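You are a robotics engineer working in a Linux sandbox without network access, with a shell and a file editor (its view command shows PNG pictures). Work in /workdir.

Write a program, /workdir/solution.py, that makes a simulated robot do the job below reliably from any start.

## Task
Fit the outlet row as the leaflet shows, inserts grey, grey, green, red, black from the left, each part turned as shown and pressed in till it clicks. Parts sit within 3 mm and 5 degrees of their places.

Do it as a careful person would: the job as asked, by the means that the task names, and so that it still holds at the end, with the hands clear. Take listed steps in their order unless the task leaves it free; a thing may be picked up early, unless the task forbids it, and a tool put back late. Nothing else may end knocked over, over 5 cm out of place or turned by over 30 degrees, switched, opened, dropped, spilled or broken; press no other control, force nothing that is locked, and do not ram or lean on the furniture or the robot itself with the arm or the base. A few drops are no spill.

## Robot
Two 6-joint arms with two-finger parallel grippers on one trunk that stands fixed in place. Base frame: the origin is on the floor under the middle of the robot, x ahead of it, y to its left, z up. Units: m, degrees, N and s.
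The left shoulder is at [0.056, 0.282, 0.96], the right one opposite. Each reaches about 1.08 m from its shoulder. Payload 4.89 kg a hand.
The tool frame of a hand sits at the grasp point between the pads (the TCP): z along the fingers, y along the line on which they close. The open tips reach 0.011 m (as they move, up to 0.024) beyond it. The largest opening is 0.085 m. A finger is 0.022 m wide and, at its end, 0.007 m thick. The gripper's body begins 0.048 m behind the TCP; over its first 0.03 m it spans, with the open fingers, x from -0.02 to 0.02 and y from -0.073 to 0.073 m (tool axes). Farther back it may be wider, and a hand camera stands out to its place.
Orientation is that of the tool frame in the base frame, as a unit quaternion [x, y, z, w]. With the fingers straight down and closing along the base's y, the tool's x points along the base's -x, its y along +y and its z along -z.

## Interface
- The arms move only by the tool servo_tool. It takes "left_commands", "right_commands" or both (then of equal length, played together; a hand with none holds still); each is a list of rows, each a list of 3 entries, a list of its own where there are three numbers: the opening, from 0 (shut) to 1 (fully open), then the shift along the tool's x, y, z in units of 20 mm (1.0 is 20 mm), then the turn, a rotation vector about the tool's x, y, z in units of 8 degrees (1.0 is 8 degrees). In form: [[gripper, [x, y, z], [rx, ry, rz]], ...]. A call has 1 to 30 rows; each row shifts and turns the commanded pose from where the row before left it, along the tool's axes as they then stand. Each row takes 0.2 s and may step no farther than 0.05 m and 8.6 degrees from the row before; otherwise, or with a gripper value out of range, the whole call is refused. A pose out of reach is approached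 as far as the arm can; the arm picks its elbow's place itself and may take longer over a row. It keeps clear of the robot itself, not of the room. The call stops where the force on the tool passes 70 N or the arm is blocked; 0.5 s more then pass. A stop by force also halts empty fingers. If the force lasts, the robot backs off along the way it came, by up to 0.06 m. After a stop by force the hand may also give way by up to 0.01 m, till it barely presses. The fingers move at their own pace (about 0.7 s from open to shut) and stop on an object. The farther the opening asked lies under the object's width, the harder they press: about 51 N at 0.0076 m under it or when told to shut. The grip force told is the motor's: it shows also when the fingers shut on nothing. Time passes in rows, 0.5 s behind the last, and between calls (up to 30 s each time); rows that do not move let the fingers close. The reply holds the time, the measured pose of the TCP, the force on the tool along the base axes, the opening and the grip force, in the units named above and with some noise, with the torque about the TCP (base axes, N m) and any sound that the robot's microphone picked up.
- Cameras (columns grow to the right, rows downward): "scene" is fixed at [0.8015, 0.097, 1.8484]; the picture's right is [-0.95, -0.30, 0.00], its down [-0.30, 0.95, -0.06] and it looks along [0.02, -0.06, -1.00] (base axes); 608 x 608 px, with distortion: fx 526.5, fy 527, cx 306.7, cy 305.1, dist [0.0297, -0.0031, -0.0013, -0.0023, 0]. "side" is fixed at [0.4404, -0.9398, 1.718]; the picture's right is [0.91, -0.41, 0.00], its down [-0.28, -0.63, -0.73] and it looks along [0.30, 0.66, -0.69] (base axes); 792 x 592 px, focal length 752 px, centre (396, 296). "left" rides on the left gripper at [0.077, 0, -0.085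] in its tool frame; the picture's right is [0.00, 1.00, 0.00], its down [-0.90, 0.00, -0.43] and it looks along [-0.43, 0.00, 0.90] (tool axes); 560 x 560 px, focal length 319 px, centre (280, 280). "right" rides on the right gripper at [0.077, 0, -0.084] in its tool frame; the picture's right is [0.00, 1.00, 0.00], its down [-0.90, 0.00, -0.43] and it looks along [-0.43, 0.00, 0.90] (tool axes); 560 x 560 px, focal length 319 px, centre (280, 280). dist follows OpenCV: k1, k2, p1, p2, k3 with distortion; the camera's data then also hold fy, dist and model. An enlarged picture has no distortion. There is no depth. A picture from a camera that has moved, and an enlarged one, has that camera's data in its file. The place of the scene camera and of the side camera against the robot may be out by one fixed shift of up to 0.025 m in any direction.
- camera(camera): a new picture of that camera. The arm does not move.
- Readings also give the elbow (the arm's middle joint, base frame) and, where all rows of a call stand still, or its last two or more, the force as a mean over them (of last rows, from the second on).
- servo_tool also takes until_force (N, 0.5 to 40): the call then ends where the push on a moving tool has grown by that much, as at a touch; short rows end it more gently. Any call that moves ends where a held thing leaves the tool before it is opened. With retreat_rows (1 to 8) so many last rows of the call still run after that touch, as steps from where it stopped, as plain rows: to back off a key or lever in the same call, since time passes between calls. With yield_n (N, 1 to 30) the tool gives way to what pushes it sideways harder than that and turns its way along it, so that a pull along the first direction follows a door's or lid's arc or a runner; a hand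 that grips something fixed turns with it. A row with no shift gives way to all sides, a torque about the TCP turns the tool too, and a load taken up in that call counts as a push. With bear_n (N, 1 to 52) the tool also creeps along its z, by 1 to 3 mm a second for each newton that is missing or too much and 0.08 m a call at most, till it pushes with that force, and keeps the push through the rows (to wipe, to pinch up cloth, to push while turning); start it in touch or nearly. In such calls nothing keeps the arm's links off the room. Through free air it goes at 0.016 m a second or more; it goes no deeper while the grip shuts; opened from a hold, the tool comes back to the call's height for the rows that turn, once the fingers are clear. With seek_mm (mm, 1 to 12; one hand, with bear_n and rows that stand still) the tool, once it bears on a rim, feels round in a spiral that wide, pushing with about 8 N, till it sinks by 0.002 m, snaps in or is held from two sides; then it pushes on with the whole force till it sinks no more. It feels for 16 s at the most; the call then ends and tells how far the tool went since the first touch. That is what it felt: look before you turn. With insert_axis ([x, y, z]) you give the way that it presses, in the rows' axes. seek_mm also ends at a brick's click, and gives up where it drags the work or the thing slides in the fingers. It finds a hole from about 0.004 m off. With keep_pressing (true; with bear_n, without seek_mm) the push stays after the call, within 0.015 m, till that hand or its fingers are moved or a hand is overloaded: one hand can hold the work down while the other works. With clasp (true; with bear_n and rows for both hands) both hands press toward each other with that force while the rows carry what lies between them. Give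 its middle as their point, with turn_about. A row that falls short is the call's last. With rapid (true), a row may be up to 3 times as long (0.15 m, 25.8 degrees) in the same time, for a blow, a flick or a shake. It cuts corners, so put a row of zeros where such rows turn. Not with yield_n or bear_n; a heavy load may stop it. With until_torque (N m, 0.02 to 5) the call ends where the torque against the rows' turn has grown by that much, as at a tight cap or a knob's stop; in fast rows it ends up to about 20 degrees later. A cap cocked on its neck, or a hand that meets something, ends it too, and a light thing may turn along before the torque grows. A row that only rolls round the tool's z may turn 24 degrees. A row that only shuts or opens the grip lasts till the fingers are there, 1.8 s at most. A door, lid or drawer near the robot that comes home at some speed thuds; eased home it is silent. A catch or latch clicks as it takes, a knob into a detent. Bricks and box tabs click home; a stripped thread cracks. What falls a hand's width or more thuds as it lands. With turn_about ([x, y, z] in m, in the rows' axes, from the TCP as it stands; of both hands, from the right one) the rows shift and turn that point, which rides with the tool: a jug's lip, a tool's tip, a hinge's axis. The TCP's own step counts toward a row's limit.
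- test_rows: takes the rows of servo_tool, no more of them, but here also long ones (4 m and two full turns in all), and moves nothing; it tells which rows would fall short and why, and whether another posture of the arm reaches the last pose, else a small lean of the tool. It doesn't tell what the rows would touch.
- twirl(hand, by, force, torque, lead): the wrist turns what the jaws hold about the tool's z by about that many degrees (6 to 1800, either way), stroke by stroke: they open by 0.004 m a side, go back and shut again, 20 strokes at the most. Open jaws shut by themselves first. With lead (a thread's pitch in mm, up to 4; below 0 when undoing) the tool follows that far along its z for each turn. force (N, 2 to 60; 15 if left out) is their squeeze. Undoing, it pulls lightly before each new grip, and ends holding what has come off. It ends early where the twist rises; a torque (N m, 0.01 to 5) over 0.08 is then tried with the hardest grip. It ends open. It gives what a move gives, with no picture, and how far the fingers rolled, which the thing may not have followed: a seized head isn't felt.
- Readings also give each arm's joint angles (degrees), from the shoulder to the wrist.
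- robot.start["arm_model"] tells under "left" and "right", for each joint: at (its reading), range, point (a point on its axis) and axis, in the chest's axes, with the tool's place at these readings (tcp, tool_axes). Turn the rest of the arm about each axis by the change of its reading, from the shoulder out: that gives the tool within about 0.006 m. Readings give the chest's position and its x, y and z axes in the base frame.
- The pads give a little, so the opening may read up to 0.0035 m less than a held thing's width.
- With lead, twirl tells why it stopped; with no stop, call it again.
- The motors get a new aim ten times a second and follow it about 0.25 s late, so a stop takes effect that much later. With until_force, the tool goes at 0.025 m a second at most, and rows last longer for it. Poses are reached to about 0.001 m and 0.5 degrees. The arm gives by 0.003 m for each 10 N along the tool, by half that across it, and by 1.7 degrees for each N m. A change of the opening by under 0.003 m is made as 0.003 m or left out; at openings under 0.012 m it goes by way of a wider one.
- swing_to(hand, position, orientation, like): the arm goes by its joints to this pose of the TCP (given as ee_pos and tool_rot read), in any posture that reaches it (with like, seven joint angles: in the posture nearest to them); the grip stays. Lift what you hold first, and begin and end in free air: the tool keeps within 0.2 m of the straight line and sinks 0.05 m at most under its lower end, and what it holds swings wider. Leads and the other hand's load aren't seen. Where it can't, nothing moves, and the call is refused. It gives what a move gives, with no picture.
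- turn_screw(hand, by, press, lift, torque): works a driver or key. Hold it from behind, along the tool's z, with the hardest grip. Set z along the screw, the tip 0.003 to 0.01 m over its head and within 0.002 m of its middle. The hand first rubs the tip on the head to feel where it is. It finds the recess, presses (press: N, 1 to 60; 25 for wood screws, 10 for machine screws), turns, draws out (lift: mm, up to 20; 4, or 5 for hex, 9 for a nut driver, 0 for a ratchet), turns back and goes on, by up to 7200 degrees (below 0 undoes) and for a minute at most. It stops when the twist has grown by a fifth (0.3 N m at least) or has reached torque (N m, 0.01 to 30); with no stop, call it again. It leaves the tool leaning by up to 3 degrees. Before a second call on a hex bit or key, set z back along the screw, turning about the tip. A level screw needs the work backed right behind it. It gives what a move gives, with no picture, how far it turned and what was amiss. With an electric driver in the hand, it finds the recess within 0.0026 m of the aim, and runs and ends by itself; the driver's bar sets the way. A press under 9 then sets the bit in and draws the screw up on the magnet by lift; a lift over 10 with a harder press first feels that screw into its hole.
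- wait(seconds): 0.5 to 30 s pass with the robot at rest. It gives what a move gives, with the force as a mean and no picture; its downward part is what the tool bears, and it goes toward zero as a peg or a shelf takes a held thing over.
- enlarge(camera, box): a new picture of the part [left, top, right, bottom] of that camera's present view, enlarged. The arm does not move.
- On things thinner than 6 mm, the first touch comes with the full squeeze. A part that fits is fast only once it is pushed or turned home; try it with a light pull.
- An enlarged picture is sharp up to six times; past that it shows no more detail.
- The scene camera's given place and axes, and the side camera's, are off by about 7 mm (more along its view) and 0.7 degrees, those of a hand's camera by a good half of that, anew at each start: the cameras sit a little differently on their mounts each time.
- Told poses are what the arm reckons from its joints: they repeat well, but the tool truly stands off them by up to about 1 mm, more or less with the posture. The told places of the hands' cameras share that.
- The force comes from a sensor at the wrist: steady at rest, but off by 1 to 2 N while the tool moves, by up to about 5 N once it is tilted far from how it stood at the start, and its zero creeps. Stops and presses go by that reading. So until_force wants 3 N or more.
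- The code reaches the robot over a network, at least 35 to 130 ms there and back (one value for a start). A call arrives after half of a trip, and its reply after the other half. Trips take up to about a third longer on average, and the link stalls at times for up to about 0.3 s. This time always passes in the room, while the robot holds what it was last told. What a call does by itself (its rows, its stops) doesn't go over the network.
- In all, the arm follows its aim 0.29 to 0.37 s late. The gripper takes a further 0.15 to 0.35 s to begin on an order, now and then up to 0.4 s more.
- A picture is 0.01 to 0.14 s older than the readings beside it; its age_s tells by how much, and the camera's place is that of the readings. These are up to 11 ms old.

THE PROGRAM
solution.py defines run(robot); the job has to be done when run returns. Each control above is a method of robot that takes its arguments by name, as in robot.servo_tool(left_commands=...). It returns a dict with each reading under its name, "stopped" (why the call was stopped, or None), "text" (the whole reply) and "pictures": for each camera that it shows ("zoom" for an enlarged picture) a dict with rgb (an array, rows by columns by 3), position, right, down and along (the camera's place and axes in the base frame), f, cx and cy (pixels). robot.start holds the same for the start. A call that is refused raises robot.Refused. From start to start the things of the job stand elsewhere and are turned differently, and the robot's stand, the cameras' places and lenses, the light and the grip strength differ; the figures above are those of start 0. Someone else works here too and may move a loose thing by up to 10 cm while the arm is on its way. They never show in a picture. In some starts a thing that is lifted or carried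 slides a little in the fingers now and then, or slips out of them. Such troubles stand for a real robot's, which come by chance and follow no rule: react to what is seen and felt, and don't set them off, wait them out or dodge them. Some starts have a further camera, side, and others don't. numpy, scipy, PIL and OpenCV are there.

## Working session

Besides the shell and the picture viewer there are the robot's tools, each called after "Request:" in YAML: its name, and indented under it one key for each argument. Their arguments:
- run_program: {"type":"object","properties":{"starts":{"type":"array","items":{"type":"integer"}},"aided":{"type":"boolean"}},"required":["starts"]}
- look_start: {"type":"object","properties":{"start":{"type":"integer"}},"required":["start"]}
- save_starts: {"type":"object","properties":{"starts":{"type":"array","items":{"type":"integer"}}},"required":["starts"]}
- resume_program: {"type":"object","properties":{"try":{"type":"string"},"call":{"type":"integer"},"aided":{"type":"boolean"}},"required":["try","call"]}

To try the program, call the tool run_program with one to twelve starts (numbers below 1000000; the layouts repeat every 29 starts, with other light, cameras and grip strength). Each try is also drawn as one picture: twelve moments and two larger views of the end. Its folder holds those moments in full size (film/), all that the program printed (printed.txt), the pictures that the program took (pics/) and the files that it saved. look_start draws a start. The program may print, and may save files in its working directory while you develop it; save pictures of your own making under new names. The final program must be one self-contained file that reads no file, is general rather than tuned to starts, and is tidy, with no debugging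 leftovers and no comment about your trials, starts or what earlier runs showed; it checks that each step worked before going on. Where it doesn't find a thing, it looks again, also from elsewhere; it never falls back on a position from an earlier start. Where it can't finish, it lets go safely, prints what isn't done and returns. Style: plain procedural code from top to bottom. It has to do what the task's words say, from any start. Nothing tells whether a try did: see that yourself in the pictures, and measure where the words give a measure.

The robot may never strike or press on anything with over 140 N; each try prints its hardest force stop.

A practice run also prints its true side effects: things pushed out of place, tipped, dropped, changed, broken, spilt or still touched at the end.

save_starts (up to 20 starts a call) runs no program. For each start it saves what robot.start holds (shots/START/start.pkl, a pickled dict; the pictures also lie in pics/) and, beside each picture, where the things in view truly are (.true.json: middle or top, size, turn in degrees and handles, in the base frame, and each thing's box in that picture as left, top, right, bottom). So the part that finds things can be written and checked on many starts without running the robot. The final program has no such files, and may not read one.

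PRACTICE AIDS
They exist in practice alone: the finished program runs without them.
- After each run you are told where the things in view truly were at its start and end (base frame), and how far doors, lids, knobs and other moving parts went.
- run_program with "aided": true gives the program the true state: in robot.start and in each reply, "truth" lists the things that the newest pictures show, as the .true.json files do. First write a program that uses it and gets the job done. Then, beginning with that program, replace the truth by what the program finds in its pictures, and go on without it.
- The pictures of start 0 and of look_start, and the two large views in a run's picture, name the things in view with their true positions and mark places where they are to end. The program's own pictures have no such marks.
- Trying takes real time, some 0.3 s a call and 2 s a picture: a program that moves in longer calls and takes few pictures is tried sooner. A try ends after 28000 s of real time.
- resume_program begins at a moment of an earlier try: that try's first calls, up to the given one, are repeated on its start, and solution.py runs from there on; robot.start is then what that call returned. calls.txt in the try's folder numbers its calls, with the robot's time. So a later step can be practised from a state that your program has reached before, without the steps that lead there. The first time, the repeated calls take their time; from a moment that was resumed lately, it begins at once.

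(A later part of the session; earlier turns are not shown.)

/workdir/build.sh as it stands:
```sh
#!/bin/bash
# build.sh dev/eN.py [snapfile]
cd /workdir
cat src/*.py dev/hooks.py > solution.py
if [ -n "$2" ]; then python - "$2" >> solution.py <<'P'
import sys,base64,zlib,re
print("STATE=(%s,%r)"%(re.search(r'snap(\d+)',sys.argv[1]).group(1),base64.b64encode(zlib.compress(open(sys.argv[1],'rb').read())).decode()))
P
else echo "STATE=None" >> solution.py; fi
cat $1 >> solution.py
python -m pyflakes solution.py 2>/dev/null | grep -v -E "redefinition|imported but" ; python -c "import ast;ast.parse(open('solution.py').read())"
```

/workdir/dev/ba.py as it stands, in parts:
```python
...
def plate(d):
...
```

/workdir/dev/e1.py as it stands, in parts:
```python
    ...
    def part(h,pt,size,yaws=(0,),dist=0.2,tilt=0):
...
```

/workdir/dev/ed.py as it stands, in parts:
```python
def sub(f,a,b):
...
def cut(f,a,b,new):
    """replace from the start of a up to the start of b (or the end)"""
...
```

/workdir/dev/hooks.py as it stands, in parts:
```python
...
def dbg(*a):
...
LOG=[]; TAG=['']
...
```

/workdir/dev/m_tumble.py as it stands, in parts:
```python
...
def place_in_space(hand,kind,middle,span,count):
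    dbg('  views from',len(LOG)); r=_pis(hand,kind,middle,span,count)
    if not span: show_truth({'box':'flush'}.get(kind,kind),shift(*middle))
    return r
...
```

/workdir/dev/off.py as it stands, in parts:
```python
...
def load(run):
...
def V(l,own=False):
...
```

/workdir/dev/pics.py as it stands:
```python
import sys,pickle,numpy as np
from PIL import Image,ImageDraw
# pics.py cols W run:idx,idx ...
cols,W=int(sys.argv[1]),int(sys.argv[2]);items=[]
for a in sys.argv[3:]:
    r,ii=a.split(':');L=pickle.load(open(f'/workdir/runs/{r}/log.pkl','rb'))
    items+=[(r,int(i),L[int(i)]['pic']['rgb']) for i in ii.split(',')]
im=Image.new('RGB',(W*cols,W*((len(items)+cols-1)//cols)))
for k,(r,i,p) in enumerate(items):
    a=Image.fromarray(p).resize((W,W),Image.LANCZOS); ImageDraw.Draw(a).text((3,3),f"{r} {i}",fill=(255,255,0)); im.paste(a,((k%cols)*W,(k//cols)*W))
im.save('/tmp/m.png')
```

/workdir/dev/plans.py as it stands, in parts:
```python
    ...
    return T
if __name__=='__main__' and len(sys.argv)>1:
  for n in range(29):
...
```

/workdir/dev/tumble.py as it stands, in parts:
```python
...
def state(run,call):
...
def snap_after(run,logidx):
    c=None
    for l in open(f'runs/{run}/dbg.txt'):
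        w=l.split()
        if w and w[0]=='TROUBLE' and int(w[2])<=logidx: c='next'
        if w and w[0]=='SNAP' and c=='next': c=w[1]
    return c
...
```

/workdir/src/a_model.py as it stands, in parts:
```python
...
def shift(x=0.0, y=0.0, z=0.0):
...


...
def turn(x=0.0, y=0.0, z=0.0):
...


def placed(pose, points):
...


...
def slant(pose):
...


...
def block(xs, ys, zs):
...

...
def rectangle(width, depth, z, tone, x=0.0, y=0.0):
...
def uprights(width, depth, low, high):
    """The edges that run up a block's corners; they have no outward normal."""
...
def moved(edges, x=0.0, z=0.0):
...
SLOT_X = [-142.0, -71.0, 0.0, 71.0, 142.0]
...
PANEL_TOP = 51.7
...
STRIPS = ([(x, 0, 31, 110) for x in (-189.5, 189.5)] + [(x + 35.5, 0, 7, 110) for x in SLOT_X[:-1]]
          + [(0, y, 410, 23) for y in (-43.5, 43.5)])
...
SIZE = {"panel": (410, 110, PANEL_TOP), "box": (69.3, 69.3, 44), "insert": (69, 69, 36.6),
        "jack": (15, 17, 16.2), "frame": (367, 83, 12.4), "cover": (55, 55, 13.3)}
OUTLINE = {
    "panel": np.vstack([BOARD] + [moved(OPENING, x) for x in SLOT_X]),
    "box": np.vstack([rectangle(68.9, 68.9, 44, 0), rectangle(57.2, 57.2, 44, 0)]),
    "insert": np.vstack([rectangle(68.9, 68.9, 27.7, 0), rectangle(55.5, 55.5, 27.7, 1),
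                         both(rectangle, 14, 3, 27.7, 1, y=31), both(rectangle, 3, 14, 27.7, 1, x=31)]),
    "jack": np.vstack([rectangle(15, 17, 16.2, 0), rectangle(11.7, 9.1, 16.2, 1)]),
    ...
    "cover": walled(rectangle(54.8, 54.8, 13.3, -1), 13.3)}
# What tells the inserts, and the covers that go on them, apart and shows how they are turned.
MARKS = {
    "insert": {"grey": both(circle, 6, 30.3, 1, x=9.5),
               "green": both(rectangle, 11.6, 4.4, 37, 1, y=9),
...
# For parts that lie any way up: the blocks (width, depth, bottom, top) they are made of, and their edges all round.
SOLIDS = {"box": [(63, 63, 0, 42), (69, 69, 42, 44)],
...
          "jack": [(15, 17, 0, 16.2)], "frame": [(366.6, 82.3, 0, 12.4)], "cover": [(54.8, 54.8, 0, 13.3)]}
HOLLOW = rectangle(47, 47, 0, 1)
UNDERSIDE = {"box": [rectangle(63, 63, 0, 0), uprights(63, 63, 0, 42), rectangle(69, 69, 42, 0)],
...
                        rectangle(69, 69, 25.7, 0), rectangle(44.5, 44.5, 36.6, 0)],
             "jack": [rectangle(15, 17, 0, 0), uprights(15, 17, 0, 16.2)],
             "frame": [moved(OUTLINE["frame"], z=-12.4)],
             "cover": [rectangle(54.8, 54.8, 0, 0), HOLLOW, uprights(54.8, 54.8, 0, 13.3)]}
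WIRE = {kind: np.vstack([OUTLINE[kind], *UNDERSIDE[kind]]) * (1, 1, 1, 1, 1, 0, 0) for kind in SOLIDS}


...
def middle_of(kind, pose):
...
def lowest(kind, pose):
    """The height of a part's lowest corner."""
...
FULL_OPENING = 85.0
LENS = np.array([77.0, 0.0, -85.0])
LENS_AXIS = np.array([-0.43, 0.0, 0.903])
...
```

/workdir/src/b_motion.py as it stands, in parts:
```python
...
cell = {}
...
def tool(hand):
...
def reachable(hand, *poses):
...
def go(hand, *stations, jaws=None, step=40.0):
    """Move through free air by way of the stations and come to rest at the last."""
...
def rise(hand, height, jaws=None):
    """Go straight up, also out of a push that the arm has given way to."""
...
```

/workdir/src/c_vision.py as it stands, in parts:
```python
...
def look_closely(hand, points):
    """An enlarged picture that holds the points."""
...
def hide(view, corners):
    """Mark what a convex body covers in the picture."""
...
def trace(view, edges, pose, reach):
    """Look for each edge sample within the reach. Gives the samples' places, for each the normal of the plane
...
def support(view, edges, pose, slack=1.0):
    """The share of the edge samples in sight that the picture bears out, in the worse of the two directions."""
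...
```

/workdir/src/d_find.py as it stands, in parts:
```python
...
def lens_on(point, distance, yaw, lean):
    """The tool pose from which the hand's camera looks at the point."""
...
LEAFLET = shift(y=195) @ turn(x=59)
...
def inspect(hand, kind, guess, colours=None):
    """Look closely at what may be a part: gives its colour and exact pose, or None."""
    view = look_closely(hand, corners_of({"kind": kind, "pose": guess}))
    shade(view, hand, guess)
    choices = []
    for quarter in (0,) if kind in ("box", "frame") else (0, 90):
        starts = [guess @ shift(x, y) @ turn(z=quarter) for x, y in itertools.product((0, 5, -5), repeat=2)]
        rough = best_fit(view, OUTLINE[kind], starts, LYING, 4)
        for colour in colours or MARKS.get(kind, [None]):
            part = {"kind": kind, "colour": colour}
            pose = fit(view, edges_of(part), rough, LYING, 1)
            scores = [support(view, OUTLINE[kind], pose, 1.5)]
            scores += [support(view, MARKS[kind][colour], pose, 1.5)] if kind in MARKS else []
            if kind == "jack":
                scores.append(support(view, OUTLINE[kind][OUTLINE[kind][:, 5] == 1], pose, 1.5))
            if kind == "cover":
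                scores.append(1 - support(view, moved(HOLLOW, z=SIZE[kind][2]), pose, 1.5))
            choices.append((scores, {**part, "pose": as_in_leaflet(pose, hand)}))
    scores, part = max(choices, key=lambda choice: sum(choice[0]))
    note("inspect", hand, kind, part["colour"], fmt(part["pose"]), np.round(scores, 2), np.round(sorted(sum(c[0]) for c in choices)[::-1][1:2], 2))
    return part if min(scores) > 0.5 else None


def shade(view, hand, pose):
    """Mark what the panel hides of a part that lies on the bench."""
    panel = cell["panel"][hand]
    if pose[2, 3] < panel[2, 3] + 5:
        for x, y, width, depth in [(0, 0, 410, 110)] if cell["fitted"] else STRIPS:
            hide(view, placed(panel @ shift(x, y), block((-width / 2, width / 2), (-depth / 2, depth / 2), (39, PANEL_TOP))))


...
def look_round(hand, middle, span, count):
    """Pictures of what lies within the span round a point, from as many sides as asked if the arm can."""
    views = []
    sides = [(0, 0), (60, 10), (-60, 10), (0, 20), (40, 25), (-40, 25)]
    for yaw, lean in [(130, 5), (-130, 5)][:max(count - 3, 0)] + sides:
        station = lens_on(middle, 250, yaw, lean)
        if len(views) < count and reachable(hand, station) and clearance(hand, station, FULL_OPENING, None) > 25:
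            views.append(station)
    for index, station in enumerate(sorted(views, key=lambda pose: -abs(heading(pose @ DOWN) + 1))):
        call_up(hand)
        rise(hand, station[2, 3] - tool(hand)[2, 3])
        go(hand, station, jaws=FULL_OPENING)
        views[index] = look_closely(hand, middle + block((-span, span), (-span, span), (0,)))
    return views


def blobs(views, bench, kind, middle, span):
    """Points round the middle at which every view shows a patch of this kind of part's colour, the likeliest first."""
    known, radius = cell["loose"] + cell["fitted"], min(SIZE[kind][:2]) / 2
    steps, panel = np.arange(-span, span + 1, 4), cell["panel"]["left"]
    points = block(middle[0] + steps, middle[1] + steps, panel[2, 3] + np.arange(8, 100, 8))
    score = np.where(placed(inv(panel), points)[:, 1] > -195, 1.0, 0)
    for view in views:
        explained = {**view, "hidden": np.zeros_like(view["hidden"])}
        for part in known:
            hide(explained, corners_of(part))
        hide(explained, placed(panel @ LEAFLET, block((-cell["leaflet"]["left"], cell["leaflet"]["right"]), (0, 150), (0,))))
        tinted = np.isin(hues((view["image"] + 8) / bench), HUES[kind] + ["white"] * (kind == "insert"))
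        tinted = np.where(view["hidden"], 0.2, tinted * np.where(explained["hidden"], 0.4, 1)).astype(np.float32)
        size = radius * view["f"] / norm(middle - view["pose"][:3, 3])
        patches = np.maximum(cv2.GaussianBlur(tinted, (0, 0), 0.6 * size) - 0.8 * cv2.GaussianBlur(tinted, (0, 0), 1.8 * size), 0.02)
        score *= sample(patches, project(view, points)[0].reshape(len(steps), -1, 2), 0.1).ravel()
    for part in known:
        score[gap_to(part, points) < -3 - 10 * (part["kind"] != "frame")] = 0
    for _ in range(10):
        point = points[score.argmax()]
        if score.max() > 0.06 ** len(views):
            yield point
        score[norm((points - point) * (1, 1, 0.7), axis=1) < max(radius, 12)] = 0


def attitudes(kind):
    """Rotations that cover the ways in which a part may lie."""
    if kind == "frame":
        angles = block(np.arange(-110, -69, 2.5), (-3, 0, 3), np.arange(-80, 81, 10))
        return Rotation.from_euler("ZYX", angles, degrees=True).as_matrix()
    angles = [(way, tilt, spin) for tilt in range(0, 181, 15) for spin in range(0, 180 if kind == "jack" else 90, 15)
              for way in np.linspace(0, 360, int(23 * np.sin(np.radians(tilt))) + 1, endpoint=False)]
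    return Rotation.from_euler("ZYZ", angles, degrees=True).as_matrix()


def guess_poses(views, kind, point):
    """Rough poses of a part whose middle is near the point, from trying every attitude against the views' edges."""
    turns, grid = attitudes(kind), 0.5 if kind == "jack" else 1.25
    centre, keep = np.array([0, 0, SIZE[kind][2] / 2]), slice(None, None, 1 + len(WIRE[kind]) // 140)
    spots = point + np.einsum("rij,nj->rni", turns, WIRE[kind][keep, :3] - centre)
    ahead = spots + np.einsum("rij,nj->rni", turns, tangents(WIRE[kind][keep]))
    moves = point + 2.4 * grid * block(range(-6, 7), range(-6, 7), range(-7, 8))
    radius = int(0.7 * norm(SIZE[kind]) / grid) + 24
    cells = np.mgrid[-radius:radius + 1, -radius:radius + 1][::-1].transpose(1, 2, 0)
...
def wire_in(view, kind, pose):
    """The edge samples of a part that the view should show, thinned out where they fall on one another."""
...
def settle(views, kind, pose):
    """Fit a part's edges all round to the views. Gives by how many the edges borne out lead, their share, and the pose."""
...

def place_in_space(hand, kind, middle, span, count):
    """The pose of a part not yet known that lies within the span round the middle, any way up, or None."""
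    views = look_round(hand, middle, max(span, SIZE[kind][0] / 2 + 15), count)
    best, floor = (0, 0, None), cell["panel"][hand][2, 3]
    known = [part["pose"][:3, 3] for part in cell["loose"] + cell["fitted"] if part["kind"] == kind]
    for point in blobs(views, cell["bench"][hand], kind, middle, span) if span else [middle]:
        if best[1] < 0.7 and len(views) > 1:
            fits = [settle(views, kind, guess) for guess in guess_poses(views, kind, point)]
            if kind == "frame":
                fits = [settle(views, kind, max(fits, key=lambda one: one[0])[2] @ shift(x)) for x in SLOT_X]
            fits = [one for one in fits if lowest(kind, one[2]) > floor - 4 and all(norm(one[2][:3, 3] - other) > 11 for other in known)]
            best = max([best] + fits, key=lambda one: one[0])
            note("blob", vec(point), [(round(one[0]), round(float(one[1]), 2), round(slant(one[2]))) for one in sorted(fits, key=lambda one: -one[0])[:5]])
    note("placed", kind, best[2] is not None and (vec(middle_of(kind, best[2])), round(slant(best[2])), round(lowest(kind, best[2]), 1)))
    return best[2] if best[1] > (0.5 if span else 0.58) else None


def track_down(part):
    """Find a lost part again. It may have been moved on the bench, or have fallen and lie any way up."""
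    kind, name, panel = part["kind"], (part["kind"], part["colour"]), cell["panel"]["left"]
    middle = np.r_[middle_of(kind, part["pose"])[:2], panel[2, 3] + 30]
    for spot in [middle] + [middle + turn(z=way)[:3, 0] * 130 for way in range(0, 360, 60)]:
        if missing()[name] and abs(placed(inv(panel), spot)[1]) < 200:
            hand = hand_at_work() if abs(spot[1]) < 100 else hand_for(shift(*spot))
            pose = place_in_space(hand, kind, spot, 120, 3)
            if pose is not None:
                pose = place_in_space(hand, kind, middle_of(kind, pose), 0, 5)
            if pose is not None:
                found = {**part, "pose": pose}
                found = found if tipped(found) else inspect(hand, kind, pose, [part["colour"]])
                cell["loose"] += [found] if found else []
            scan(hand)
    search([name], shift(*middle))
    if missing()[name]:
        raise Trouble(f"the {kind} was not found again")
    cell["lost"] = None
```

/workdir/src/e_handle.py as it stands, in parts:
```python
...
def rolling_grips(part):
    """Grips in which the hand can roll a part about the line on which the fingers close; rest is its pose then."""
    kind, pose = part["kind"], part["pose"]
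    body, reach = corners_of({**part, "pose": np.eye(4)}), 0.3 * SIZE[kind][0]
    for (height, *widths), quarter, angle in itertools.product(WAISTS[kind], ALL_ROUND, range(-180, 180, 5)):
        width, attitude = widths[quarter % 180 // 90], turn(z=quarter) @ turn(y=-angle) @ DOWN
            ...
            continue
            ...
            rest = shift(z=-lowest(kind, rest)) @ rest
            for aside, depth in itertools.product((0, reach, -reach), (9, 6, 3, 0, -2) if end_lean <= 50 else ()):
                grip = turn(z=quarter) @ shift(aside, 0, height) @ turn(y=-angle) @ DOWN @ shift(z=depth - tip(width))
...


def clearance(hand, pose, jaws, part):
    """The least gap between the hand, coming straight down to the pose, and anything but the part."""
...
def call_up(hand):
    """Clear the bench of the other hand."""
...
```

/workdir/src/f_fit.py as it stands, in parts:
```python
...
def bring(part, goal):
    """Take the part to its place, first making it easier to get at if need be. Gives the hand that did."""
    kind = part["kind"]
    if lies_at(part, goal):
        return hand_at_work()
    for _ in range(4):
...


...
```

```bash
cd /workdir && grep -v -E "SNAP|views from|blob|gripped|inspect|set down" runs/034_start2/dbg.txt | cut -c1-200 | sed 's/np.float64//g'
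```

```text
  leaflet left 215 1.61 1.07
  leaflet right 215 1.96 1.06
===== ('insert', 'grey') [729.8 251.2 740.1] yaw 7.3
  roll left 0 -> 90 [729.0 257.0 772.6] yaw 97.3 tilt [-5.1 40.2] -> [685.8 269.3 780.3] yaw -0.0 tilt [-40.5 0.0]
  placed insert ('[743.6 268.2 758.6]', 0, (740.1))
  placed insert ('[743.4 268.3 758.9]', 0, (740.5))
  TRUE power insert [0.743, 0.269, 0.759] -90.0 0 [0.74, 0.777]
RESULT True
===== ('box', None) [682.3 29.0 740.1] yaw 11.1
  roll left 0 -> 90 [683.4 23.4 788.8] yaw -78.9 tilt [7.8 -39.8] -> [673.2 29.3 780.2] yaw -0.0 tilt [-40.5 0.0]
  placed box ('[701.0 29.5 772.4]', 87, (738.7))
  placed box ('[701.7 29.4 772.9]', 85, (739.6))
  TRUE flush box [0.702, 0.03, 0.773] 0.0 85 [0.736, 0.809]
  roll left 85 -> 150 [685.4 29.3 781.3] yaw 0.5 tilt [32.7 0.4] -> [685.4 29.3 765.1] yaw -0.0 tilt [-28.6 0.0]
  placed box ('[704.9 28.1 763.2]', 0, (740.9))
  placed box ('[704.9 28.6 762.7]', 0, (740.5))
  TRUE flush box [0.705, 0.029, 0.762] -179.0 180 [0.74, 0.784]
  placed box ('[705.0 28.1 763.4]', 0, (741.1))
  placed box ('[704.7 28.8 762.6]', 1, (740.1))
  TRUE flush box [0.705, 0.029, 0.762] -179.0 180 [0.74, 0.784]
  placed box ('[704.2 29.4 762.6]', 175, (737.3))
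  placed box ('[704.8 28.5 762.5]', 0, (740.2))
  TRUE flush box [0.705, 0.029, 0.762] -179.0 180 [0.74, 0.784]
  placed box ('[705.4 28.2 761.9]', 0, (739.6))
  placed box ('[704.8 28.6 762.6]', 1, (740.2))
  TRUE flush box [0.705, 0.029, 0.762] -179.0 180 [0.74, 0.784]
  placed box ('[705.3 28.7 762.2]', 1, (739.4))
  placed box ('[704.8 28.5 762.7]', 0, (740.3))
  TRUE flush box [0.705, 0.029, 0.762] -179.0 180 [0.74, 0.784]
  placed box ('[675.5 -82.0 767.8]', 170, (739.9))
  placed box False
  TRUE flush box [0.678, -0.081, 0.762] -74.0 0 [0.74, 0.784]
RESULT True
===== ('jack', None) [707.7 -164.7 740.0] yaw -99.0
  roll right 0 -> 90 [704.0 -187.6 766.8] yaw -99.0 tilt [-6.4 -40.0] -> [779.4 -356.2 770.9] yaw -90.2 tilt [0.2 40.5]
  placed jack ('[781.3 -372.7 747.2]', 89, (739.5))
  placed jack ('[781.4 -373.0 747.5]', 90, (739.9))
  TRUE network jack [0.781, -0.373, 0.747] -90.0 90 [0.74, 0.755]
  roll right 90 -> 165 [781.4 -385.4 769.4] yaw -89.5 tilt [0.2 -33.1] -> [779.4 -356.8 767.5] yaw -90.2 tilt [0.1 36.8]
  placed jack ('[779.1 -373.6 747.8]', 95, (738.2))
  placed jack ('[779.7 -373.8 746.0]', 179, (737.8))
  TRUE network jack [0.779, -0.376, 0.75] 90.0 165 [0.74, 0.76]
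  roll right 179 -> 95 [780.0 -354.4 767.8] yaw 89.7 tilt [0.5 32.4] -> [669.4 -354.6 769.8] yaw -90.2 tilt [0.2 43.9]
  placed jack ('[669.7 -370.6 746.9]', 92, (739.1))
  placed jack ('[669.7 -370.6 747.1]', 89, (739.4))
  TRUE network jack [0.669, -0.37, 0.747] 89.0 90 [0.74, 0.755]
  roll right 89 -> 15 [669.3 -384.0 768.2] yaw -92.0 tilt [-1.0 -36.0] -> [779.4 -358.3 768.6] yaw -90.2 tilt [0.1 32.9]
  placed jack ('[780.4 -370.1 748.6]', 2, (740.2))
  placed jack ('[780.2 -370.2 748.4]', 0, (740.3))
  TRUE network jack [0.78, -0.37, 0.748] 90.0 0 [0.74, 0.757]
RESULT True
===== ('cover', 'grey') [810.1 -306.7 740.1] yaw -18.9
  roll right 0 -> 85 [797.9 -302.5 765.1] yaw -18.9 tilt [-31.1 10.7] -> [700.0 -211.7 782.5] yaw -90.2 tilt [-0.2 -43.9]
  placed cover ('[811.9 -140.1 776.9]', 47, (747.6))
  placed cover False
  placed cover ('[700.4 -196.2 768.2]', 90, (740.7))
  placed cover ('[700.4 -196.4 767.3]', 90, (739.9))
  TRUE power cover [0.7, -0.197, 0.767] 90.0 90 [0.74, 0.795]
  roll right 90 -> 150 [700.4 -190.6 777.3] yaw 90.0 tilt [-0.1 28.6] -> [690.1 -173.8 769.7] yaw -90.2 tilt [0.1 28.6]
  placed cover ('[689.8 -177.2 746.7]', 180, (739.9))
  placed cover ('[690.2 -177.4 746.3]', 180, (739.6))
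  TRUE power cover [0.689, -0.177, 0.747] -90.0 180 [0.74, 0.753]
  roll right 180 -> 95 [690.2 -164.5 764.8] yaw 89.7 tilt [-0.1 32.8] -> [700.0 -211.8 782.5] yaw 89.8 tilt [-0.2 -43.9]
  placed cover ('[793.6 -177.6 785.9]', 3, (777.8))
  placed cover ('[793.1 -177.5 785.4]', 1, (778.0))
  placed cover ('[870.2 -130.8 812.7]', 123, (778.6))
  placed cover False
  placed cover ('[764.6 -35.4 769.6]', 73, (737.1))
  placed cover False
  placed cover ('[776.1 -17.6 810.6]', 39, (781.3))
  placed cover False
  placed cover ('[700.0 -197.4 767.4]', 90, (739.8))
  placed cover ('[699.6 -197.4 767.2]', 90, (739.8))
  TRUE power cover [0.699, -0.198, 0.767] -90.0 90 [0.74, 0.795]
  roll right 90 -> 30 [699.6 -191.8 777.1] yaw 89.8 tilt [0.1 28.6] -> [690.1 -188.7 769.6] yaw -90.2 tilt [0.1 28.6]
  placed cover ('[689.6 -193.3 746.6]', 0, (739.8))
  placed cover ('[689.5 -193.6 746.7]', 0, (739.9))
  TRUE power cover [0.689, -0.194, 0.747] -91.0 0 [0.74, 0.753]
RESULT True
```

```bash
cd /workdir && grep -n -E "views from|=====|placed" runs/034_start2/dbg.txt | awk '/views from/{v=$NF;next}{print v, $0}' | cut -c1-90 | sed -n '8,12p;21,26p;30,42p'; grep -E "views from|=====|placed" runs/034_start1/dbg.txt | awk '/views from/{v=$NF;next}{print v, $0}' | cut -c1-90 | sed -n '12,18p'
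```

```text
60 59:  placed box ('[704.9 28.6 762.7]', 0, np.float64(740.5))
67 73:  placed box ('[705.0 28.1 763.4]', 0, np.float64(741.1))
70 76:  placed box ('[704.7 28.8 762.6]', 1, np.float64(740.1))
77 90:  placed box ('[704.2 29.4 762.6]', 175, np.float64(737.3))
80 93:  placed box ('[704.8 28.5 762.5]', 0, np.float64(740.2))
128 159:  placed jack ('[781.4 -373.0 747.5]', 90, np.float64(739.9))
134 167:  placed jack ('[779.1 -373.6 747.8]', 95, np.float64(738.2))
137 170:  placed jack ('[779.7 -373.8 746.0]', 179, np.float64(737.8))
143 177:  placed jack ('[669.7 -370.6 746.9]', 92, np.float64(739.1))
146 180:  placed jack ('[669.7 -370.6 747.1]', 89, np.float64(739.4))
153 188:  placed jack ('[780.4 -370.1 748.6]', 2, np.float64(740.2))
166 208:  placed cover False
172 220:  placed cover ('[700.4 -196.2 768.2]', 90, np.float64(740.7))
175 223:  placed cover ('[700.4 -196.4 767.3]', 90, np.float64(739.9))
181 231:  placed cover ('[689.8 -177.2 746.7]', 180, np.float64(739.9))
184 234:  placed cover ('[690.2 -177.4 746.3]', 180, np.float64(739.6))
191 251:  placed cover ('[793.6 -177.6 785.9]', 3, np.float64(777.8))
194 254:  placed cover ('[793.1 -177.5 785.4]', 1, np.float64(778.0))
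200 266:  placed cover ('[870.2 -130.8 812.7]', 123, np.float64(778.6))
203 269:  placed cover False
209 281:  placed cover ('[764.6 -35.4 769.6]', 73, np.float64(737.1))
212 284:  placed cover False
218 287:  placed cover ('[776.1 -17.6 810.6]', 39, np.float64(781.3))
221 290:  placed cover False
71 ===== ('jack', None) [732.2 -220.0 739.6] yaw -107.7
76   placed jack ('[799.6 -330.4 746.6]', 92, np.float64(738.6))
79   placed jack ('[799.7 -330.3 746.5]', 91, np.float64(738.8))
85   placed jack ('[849.6 -337.9 747.0]', 92, np.float64(737.9))
88   placed jack ('[849.7 -338.4 745.8]', 180, np.float64(737.6))
95   placed jack ('[799.9 -330.7 746.5]', 89, np.float64(737.2))
98   placed jack ('[800.1 -330.9 745.7]', 179, np.float64(737.4))
```

```bash
cd /workdir && python dev/pics.py 5 380 034_start2:60,61,62,63,64,137,138,139,140,141,128,129,130,131,132,191,192,193,175,177
```

```text
(no output)
```

View /tmp/m.png

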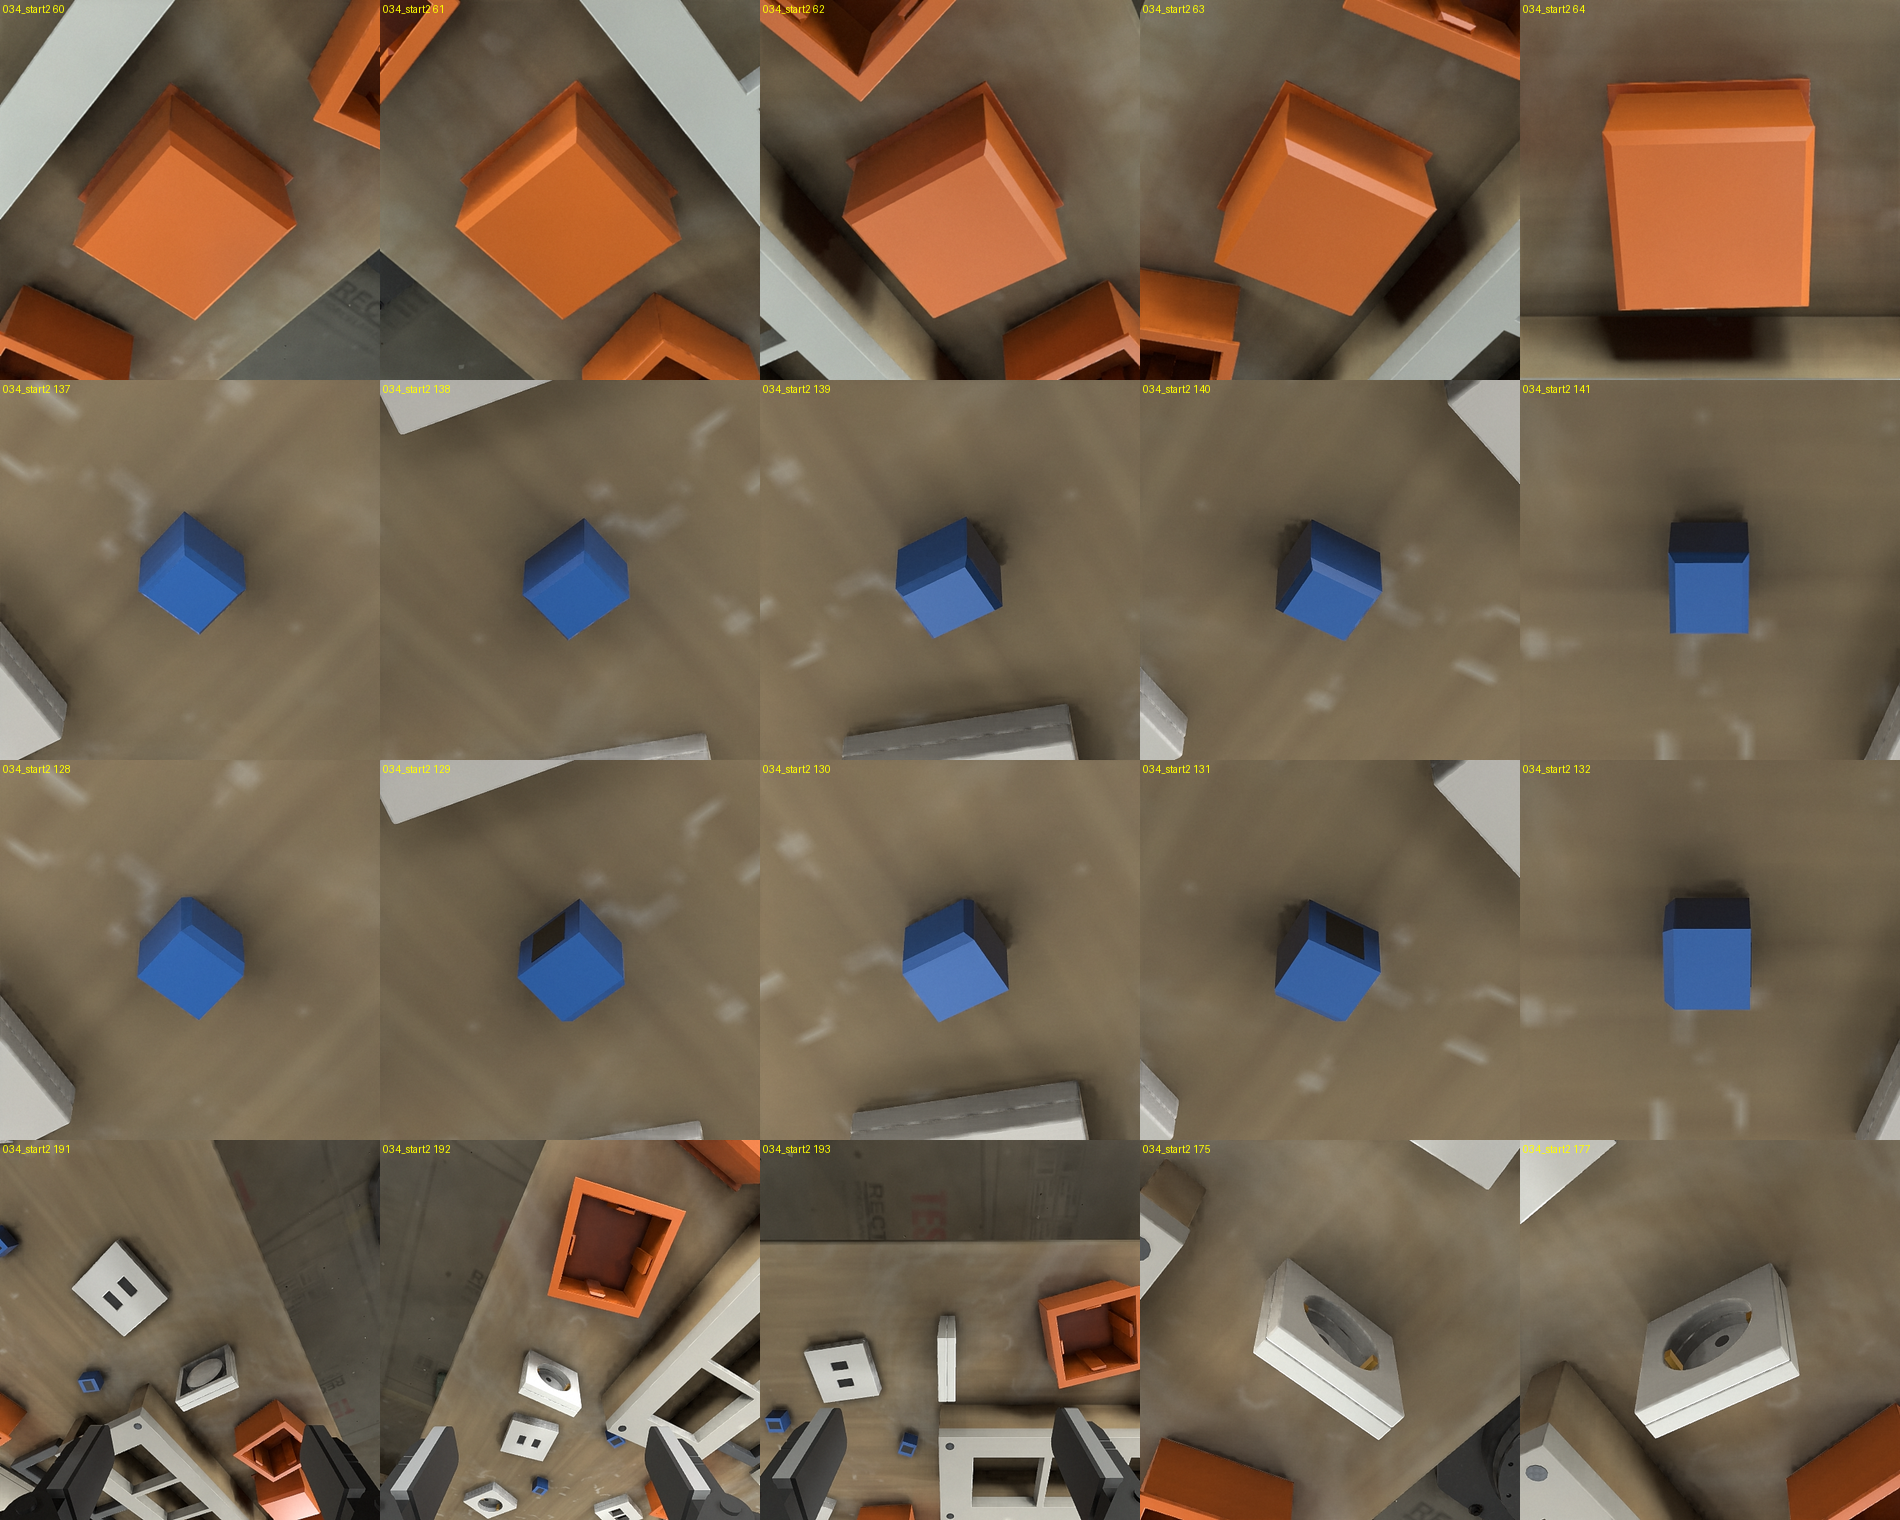

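```bash
cd /workdir && cat > /tmp/l7.py <<'E'
exec(open('dev/tumble.py').read())
L=load('runs/034_start2')
def sharp(views,kind,q):
    tot=0
    for v in views:
        g,seen,found=trace(v,wire_in(v,kind,q),q,1.5)[2:]; tot+=(found*np.exp(-(g/0.3)**2)).sum()-0.3*seen.sum()
    return tot
views=[V(L[i],True) for i in range(60,65)]
p=shift(705,28.6,784)@turn(z=1)@turn(x=180); res=[]
for w,zc,wb in itertools.product((62.4,63,63.4),(3,4,5,6),(56,57,58,59)):
    SOLIDS['box']=[(wb,wb,0,zc),(w,w,zc,42),(69,69,42,44)]
    WIRE['box']=np.vstack([OUTLINE['box'],rectangle(wb,wb,0,0),rectangle(w,w,zc,0),uprights(w,w,zc,42),rectangle(69,69,42,0)])*(1,1,1,1,1,0,0)
    s,sh,q=settle(views,'box',p); res.append((round(sharp(views,'box',q)),w,zc,wb,round(sh,2),round(slant(q),1),round(lowest('box',q),1)))
for r in sorted(res)[::-1][:5]: print(*r)
D=[([V(L[i],True) for i in range(137,142)],shift(779.7,-373.8,756)@turn(z=90)@turn(x=180))]
res=[]
for zc,c in itertools.product((1,1.5,2,2.5,3),(1,1.5,2,2.5,3)):
    SOLIDS['jack']=[(15-c,17-c,0,zc),(15,17,zc,16.2)]
    WIRE['jack']=np.vstack([OUTLINE['jack'],rectangle(15-c,17-c,0,0),rectangle(15,17,zc,0),uprights(15,17,zc,16.2)])*(1,1,1,1,1,0,0)
    for views,p in D:
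        s,sh,q=settle(views,'jack',p); res.append((round(sharp(views,'jack',q)),zc,c,round(sh,2),round(slant(q),1),round(lowest('jack',q),1)))
for r in sorted(res)[::-1][:5]: print(*r)
E
python /tmp/l7.py
```

```text
276 63.4 4 57 0.87 179.8 739.6
270 63 4 57 0.9 179.9 739.7
242 63 5 57 0.89 179.9 740.0
214 62.4 5 57 0.8 179.8 739.5
209 63.4 5 57 0.89 179.6 740.0
52 2 2.5 0.83 179.3 739.7
52 2 2 0.81 178.8 739.6
51 2.5 2 0.81 178.4 739.9
49 1.5 2 0.82 178.5 739.3
48 2.5 2.5 0.81 178.8 739.9
```

```bash
cd /workdir && python - <<'E'
exec(open('dev/ed.py').read())
cut('a','SOLIDS = ','WIRE = ','''SOLIDS = {"box": [(57, 57, 0, 4), (63, 63, 4, 42), (69, 69, 42, 44)],
          "insert": [(44, 44, 0, 5), (49.6, 49.6, 5, 25.7), (69, 69, 25.7, 27.7), (44.5, 44.5, 27.7, 36.6)],
          "jack": [(12.7, 14.7, 0, 2), (15, 17, 2, 16.2)],
          "frame": [(366.6, 82.3, 0, 12.4)], "cover": [(54.8, 54.8, 0, 13.3)]}
HOLLOW = rectangle(47, 47, 0, 1)
UNDERSIDE = {"box": [uprights(63, 63, 4, 42)], "insert": [uprights(49.6, 49.6, 5, 25.7), rectangle(44.5, 44.5, 36.6, 0)],
             "jack": [uprights(15, 17, 2, 16.2)], "frame": [moved(OUTLINE["frame"], z=-12.4)[OUTLINE["frame"][:, 1] ** 2 < 30 ** 2]],
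             "cover": [uprights(54.8, 54.8, 0, 13.3), HOLLOW]}
''')
cut('a','UNDERSIDE = ','WIRE = ','''UNDERSIDE = {
    "box": [rectangle(57, 57, 0, 0), rectangle(63, 63, 4, 0), uprights(63, 63, 4, 42), rectangle(69, 69, 42, 0)],
    "insert": [rectangle(44, 44, 0, 0), rectangle(49.6, 49.6, 5, 0), uprights(49.6, 49.6, 5, 25.7),
               rectangle(69, 69, 25.7, 0), rectangle(44.5, 44.5, 36.6, 0)],
    "jack": [rectangle(12.7, 14.7, 0, 0), rectangle(15, 17, 2, 0), uprights(15, 17, 2, 16.2)],
    "frame": [moved(OUTLINE["frame"], z=-12.4)],
    "cover": [rectangle(54.8, 54.8, 0, 0), uprights(54.8, 54.8, 0, 13.3), HOLLOW]}
''')
sub('a','''# What tells the inserts, and the covers that go on them, apart and shows how they are turned.
MARKS = {
''','''# What tells a part's top from its other sides, tells the inserts and their covers apart and shows how they are turned.
MARKS = {
    "box": {None: rectangle(68.9, 68.9, 44, 0)},
    "jack": {None: rectangle(11.7, 9.1, 16.2, 1)},
    "frame": {None: rectangle(366.6, 82.3, 12.4, 0)},
''')
sub('a','''    kind = part["kind"]
    return np.vstack([OUTLINE[kind], MARKS[kind][part["colour"]]]) if kind in MARKS else OUTLINE[kind]
''','''    kind, colour = part["kind"], part["colour"]
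    return np.vstack([OUTLINE[kind], MARKS[kind][colour]]) if colour else OUTLINE[kind]
''')
sub('d','''colours or MARKS.get(kind, [None])''','''colours or MARKS[kind]''')
cut('d','''            scores = [support(view, OUTLINE[kind], pose, 1.5)]''','''            if kind == "cover":''','''            scores = [support(view, edges, pose, 1.5) for edges in (OUTLINE[kind], MARKS[kind][colour])]
''')
sub('d','''        hide(explained, placed(panel @ LEAFLET''','''        for corners in plate(panel):
            hide(explained, corners)
        hide(explained, placed(panel @ LEAFLET''')
sub('d','''def shade(view, hand, pose):''','''def plate(panel):
    """The corners of the blocks that make up the panel's top."""
    return [placed(panel @ shift(x, y), block((-width / 2, width / 2), (-depth / 2, depth / 2), (39, PANEL_TOP)))
            for x, y, width, depth in ([(0, 0, 410, 110)] if cell["fitted"] else STRIPS)]


def shade(view, hand, pose):''')
sub('d','''        for x, y, width, depth in [(0, 0, 410, 110)] if cell["fitted"] else STRIPS:
            hide(view, placed(panel @ shift(x, y), block((-width / 2, width / 2), (-depth / 2, depth / 2), (39, PANEL_TOP))))
''','''        for corners in plate(panel):
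            hide(view, corners)
''')
sub('d','''def place_in_space(''','''def has_room(kind, pose):
    """Whether a part can be at the pose without being in the bench, in the panel or in another part."""
    panel, middle = cell["panel"]["left"], middle_of(kind, pose)
    core = middle + 0.8 * (placed(pose, WIRE[kind][:, :3]) - middle)
    x, y, z = placed(inv(panel), core).T
    in_plate = [(abs(x - a) < width / 2 - 2) & (abs(y - b) < depth / 2 - 2) & (abs(z - 45) < 5) for a, b, width, depth in STRIPS]
    others = [part for part in cell["loose"] + cell["fitted"] if part["kind"] == kind]
    return (lowest(kind, pose) > panel[2, 3] - 4 and not np.any(in_plate)
            and all(norm(middle - middle_of(kind, part["pose"])) > 0.7 * min(SIZE[kind]) for part in others))


def place_in_space(''')
sub('d','''    best, floor = (0, 0, None), cell["panel"][hand][2, 3]
    known = [part["pose"][:3, 3] for part in cell["loose"] + cell["fitted"] if part["kind"] == kind]
''','''    best = 0, 0, None
''')
sub('d','''if lowest(kind, one[2]) > floor - 4 and all(norm(one[2][:3, 3] - other) > 11 for other in known)]''','''if has_room(kind, one[2])]''')
sub('d','''                found = {**part, "pose": pose}
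''','''                sunk = panel[2, 3] - lowest(kind, pose)
                pose = shift(z=sunk if sunk > -1.5 else 0) @ pose
                found = {**part, "pose": pose}
''')
sub('e','(9, 6, 3, 0, -2) if','(9, 6, 3, 0, -2, -4) if')
E
cat > dev/replay.py <<'E'
# replay every place_in_space of a run offline: python dev/replay.py RUN
exec(open('dev/tumble.py').read())
import re
def cases(run):
    snapn=None; out=[]
    lines=open(f'runs/{run}/dbg.txt').read().split('\n')
    for i,l in enumerate(lines):
        w=l.split()
        if w[:1]==['SNAP']: snapn=w[1]
        if w[:2]==['views','from']: first=int(w[2]); args=w[3:]
        if w[:1]==['placed']: out.append((snapn,first,w[1],l.strip().replace('np.float64',''),lines[i+1].strip() if 'TRUE' in lines[i+1] else '',args))
    return out
if __name__=='__main__' and len(sys.argv)>1:
  for run in sys.argv[1:]:
    L=load('runs/'+run); note=lambda *a: NOTES.append(a)
    for snapn,first,kind,old,true,args in cases(run):
        state(run,snapn); hand=L[first]['cam']; NOTES=[]
        n=5 if true or (args and float(args[-1])==0) else 3
        views=[V(l,True) for l in L[first:first+n] if l['pic']['f']>=319 and l['cam']==hand]
        a=np.array([v['pose'][:3,3] for v in views]); d=[]
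        for l in L[first:first+n]:
            cell['reply']=l['read']; d.append((tool(hand)@np.r_[LENS+250*LENS_AXIS,1])[:3])
        mid=np.median(d,0)
        if cell['lost'] is None:
            c=[p for p in cell['loose'] if p['kind']==kind]; 
        look_round=lambda *a: views
        t=time.time(); p=place_in_space(hand,kind,mid,0 if n==5 else 120,n)
        best=max([f for a in NOTES if a[0]=='blob' for f in a[2]] or [0])
        other=[f for a in NOTES if a[0]=='blob' for f in a[2] if abs(f[2]-best[2])>20][:1] if best else ''
        print(first,n,kind,len(NOTES)-1,'blobs',best,other,NOTES[-1][2] and NOTES[-1][2][0],'| was',old[7+len(kind):][:32],'|',true[5:].split('[',1)[-1][:34],flush=True)
E
python dev/replay.py 034_start2 | sed 's/np.float64//g'
```

```text
38 3 insert 10 blobs (18, 0.48, 11) [(7, 0.46, 157)] [736.2 272.6 772.2] | was  ('[743.6 268.2 758.6]', 0, (740 | 
41 5 insert 1 blobs 0  False | was  ('[743.4 268.3 758.9]', 0, (740 | 0.743, 0.269, 0.759] -90.0 0 [0.74
48 3 box 10 blobs (-17, 0.41, 122) [(-23, 0.4, 176)] False | was  ('[701.0 29.5 772.4]', 87, (738 | 
51 5 box 1 blobs (-108, 0.32, 171) [(-187, 0.24, 29)] False | was  ('[701.7 29.4 772.9]', 85, (739 | 0.702, 0.03, 0.773] 0.0 85 [0.736,
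57 3 box 1 blobs (244, 0.96, 179) [(132, 0.7, 1)] [705.0 28.2 762.1] | was  ('[704.9 28.1 763.2]', 0, (740. | 
60 5 box 1 blobs (360, 0.9, 180) [] [704.8 28.3 761.7] | was  ('[704.9 28.6 762.7]', 0, (740. | 0.705, 0.029, 0.762] -179.0 180 [0
67 3 box 1 blobs (189, 0.98, 180) [(82, 0.69, 0)] [705.0 28.2 762.1] | was  ('[705.0 28.1 763.4]', 0, (741. | 
70 5 box 1 blobs (347, 0.88, 180) [] [704.6 28.4 762.2] | was  ('[704.7 28.8 762.6]', 1, (740. | 0.705, 0.029, 0.762] -179.0 180 [0
77 3 box 1 blobs (148, 0.85, 179) [(-15, 0.41, 14)] [704.7 28.1 762.2] | was  ('[704.2 29.4 762.6]', 175, (73 | 
80 5 box 1 blobs (347, 0.89, 180) [] [704.7 28.4 762.0] | was  ('[704.8 28.5 762.5]', 0, (740. | 0.705, 0.029, 0.762] -179.0 180 [0
87 3 box 1 blobs (211, 0.92, 179) [] [705.0 28.4 762.0] | was  ('[705.4 28.2 761.9]', 0, (739. | 
90 5 box 1 blobs (339, 0.88, 180) [] [704.7 28.3 762.0] | was  ('[704.8 28.6 762.6]', 1, (740. | 0.705, 0.029, 0.762] -179.0 180 [0
96 3 box 1 blobs (216, 0.93, 179) [(101, 0.65, 0)] [705.0 28.4 762.0] | was  ('[705.3 28.7 762.2]', 1, (739. | 
99 5 box 1 blobs (366, 0.91, 180) [] [704.8 28.4 761.9] | was  ('[704.8 28.5 762.7]', 0, (740. | 0.705, 0.029, 0.762] -179.0 180 [0
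106 3 box 1 blobs (163, 0.87, 179) [] [704.8 28.5 762.1] | was  ('[675.5 -82.0 767.8]', 170, (7 | 
109 5 box 1 blobs 0  False | was  False | 0.678, -0.081, 0.762] -74.0 0 [0.7
125 3 jack 1 blobs (40, 0.83, 89) [(24, 0.72, 114)] [781.4 -373.0 747.5] | was  ('[781.3 -372.7 747.2]', 89, (7 | 
128 5 jack 1 blobs (88, 0.93, 89) [(35, 0.66, 179)] [781.4 -373.3 747.4] | was  ('[781.4 -373.0 747.5]', 90, (7 | 0.781, -0.373, 0.747] -90.0 90 [0.
134 3 jack 1 blobs (36, 0.83, 179) [] [779.5 -373.7 748.4] | was  ('[779.1 -373.6 747.8]', 95, (7 | 
137 5 jack 1 blobs (65, 0.86, 179) [] [779.7 -373.9 748.0] | was  ('[779.7 -373.8 746.0]', 179, ( | 0.779, -0.376, 0.75] 90.0 165 [0.7
143 3 jack 1 blobs (51, 0.92, 91) [(29, 0.76, 177)] [669.7 -370.3 746.7] | was  ('[669.7 -370.6 746.9]', 92, (7 | 
146 5 jack 1 blobs (75, 0.88, 90) [(36, 0.68, 179)] [669.7 -370.2 747.0] | was  ('[669.7 -370.6 747.1]', 89, (7 | 0.669, -0.37, 0.747] 89.0 90 [0.74
153 3 jack 1 blobs (56, 0.98, 2) [(44, 0.84, 91)] [780.1 -370.0 748.0] | was  ('[780.4 -370.1 748.6]', 2, (74 | 
156 5 jack 1 blobs (78, 0.9, 1) [(53, 0.78, 180)] [780.2 -370.1 748.4] | was  ('[780.2 -370.2 748.4]', 0, (74 | 0.78, -0.37, 0.748] 90.0 0 [0.74, 
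163 3 cover 1 blobs (137, 0.98, 90) [] [700.5 -196.5 767.4] | was  ('[811.9 -140.1 776.9]', 47, (7 | 
166 3 cover 10 blobs (12, 0.54, 58) [(-28, 0.3, 94)] [742.8 -165.3 768.0] | was  False | 
172 3 cover 1 blobs (88, 0.95, 90) [] [700.4 -196.2 768.2] | was  ('[700.4 -196.2 768.2]', 90, (7 | 
175 5 cover 1 blobs (224, 0.95, 90) [] [700.4 -196.4 767.3] | was  ('[700.4 -196.4 767.3]', 90, (7 | 0.7, -0.197, 0.767] 90.0 90 [0.74,
181 3 cover 1 blobs (192, 0.97, 180) [] [689.8 -177.2 746.7] | was  ('[689.8 -177.2 746.7]', 180, ( | 
184 5 cover 1 blobs (294, 0.91, 180) [] [690.2 -177.4 746.3] | was  ('[690.2 -177.4 746.3]', 180, ( | 0.689, -0.177, 0.747] -90.0 180 [0
191 3 cover 1 blobs (139, 0.98, 90) [] [699.5 -197.3 767.5] | was  ('[793.6 -177.6 785.9]', 3, (77 | 
194 3 cover 1 blobs (64, 0.71, 90) [] [699.6 -197.3 767.3] | was  ('[793.1 -177.5 785.4]', 1, (77 | 
200 3 cover 1 blobs (88, 0.94, 90) [] [699.5 -197.0 767.8] | was  ('[870.2 -130.8 812.7]', 123, ( | 
203 3 cover 10 blobs (18, 0.53, 71) [(-59, 0.24, 105)] [880.3 -84.4 797.8] | was  False | 
209 3 cover 1 blobs (87, 0.96, 90) [] [699.2 -197.2 767.5] | was  ('[764.6 -35.4 769.6]', 73, (73 | 
212 3 cover 10 blobs (16, 0.32, 67) [(9, 0.3, 113)] [774.2 43.4 829.5] | was  False | 
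218 3 cover 1 blobs (96, 0.97, 90) [] [699.4 -197.5 767.0] | was  ('[776.1 -17.6 810.6]', 39, (78 | 
221 3 cover 10 blobs (8, 0.52, 69) [(-3, 0.38, 113)] [766.3 -95.5 812.3] | was  False | 
229 3 cover 1 blobs (125, 0.96, 90) [] [700.0 -197.4 767.4] | was  ('[700.0 -197.4 767.4]', 90, (7 | 
232 5 cover 1 blobs (239, 0.98, 90) [] [699.6 -197.4 767.2] | was  ('[699.6 -197.4 767.2]', 90, (7 | 0.699, -0.198, 0.767] -90.0 90 [0.
240 3 cover 1 blobs (131, 0.99, 0) [(70, 0.64, 180)] [689.6 -193.3 746.6] | was  ('[689.6 -193.3 746.6]', 0, (73 | 
243 5 cover 1 blobs (218, 0.98, 0) [] [689.5 -193.6 746.7] | was  ('[689.5 -193.6 746.7]', 0, (73 | 0.689, -0.194, 0.747] -91.0 0 [0.7
```

```bash
cd /workdir && python - <<'E'
exec(open('dev/ed.py').read())
cut('d','''    views = []
    sides =''','def blobs(','''    views = []
    for yaw, lean in [(130, 5), (-130, 5)] * (count > 3) + [(-60, 10), (60, 10), (0, 0), (0, 20), (40, 25), (-40, 25)]:
        station = lens_on(middle, 250, yaw, lean)
        if len(views) < count and reachable(hand, station) and clearance(hand, station, FULL_OPENING, None) > 25:
            call_up(hand)
            rise(hand, station[2, 3] - tool(hand)[2, 3])
            go(hand, station, jaws=FULL_OPENING)
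            views.append(look_closely(hand, middle + block((-span, span), (-span, span), (0,))))
    return views


''')
sub('d','''def guess_poses(''','''def lookalikes(kind, pose):
    """Poses that are easily taken for this one."""
    if kind == "frame":
        return [pose @ shift(x) for x in SLOT_X]
    centre = shift(z=SIZE[kind][2] / 2)
    flips = Rotation.create_group("O").as_rotvec(degrees=True) if kind == "jack" else [(0, 0, 0), (180, 0, 0)]
    return [pose @ centre @ turn(*flip) @ inv(centre) for flip in flips]


def guess_poses(''')
sub('d','''            if kind == "frame":
                fits = [settle(views, kind, max(fits, key=lambda one: one[0])[2] @ shift(x)) for x in SLOT_X]
''','''            fits += [settle(views, kind, guess) for guess in lookalikes(kind, max(fits, key=lambda one: one[0])[2])]
''')
sub('d','(0.5 if span else 0.58)','(0.55 if span else 0.62)')
sub('dev/m_tumble.py',"dbg('  views from',len(LOG))","dbg('  views from',len(LOG),span)")
E
./build.sh dev/m_tumble.py
```

```text
(no output)
```

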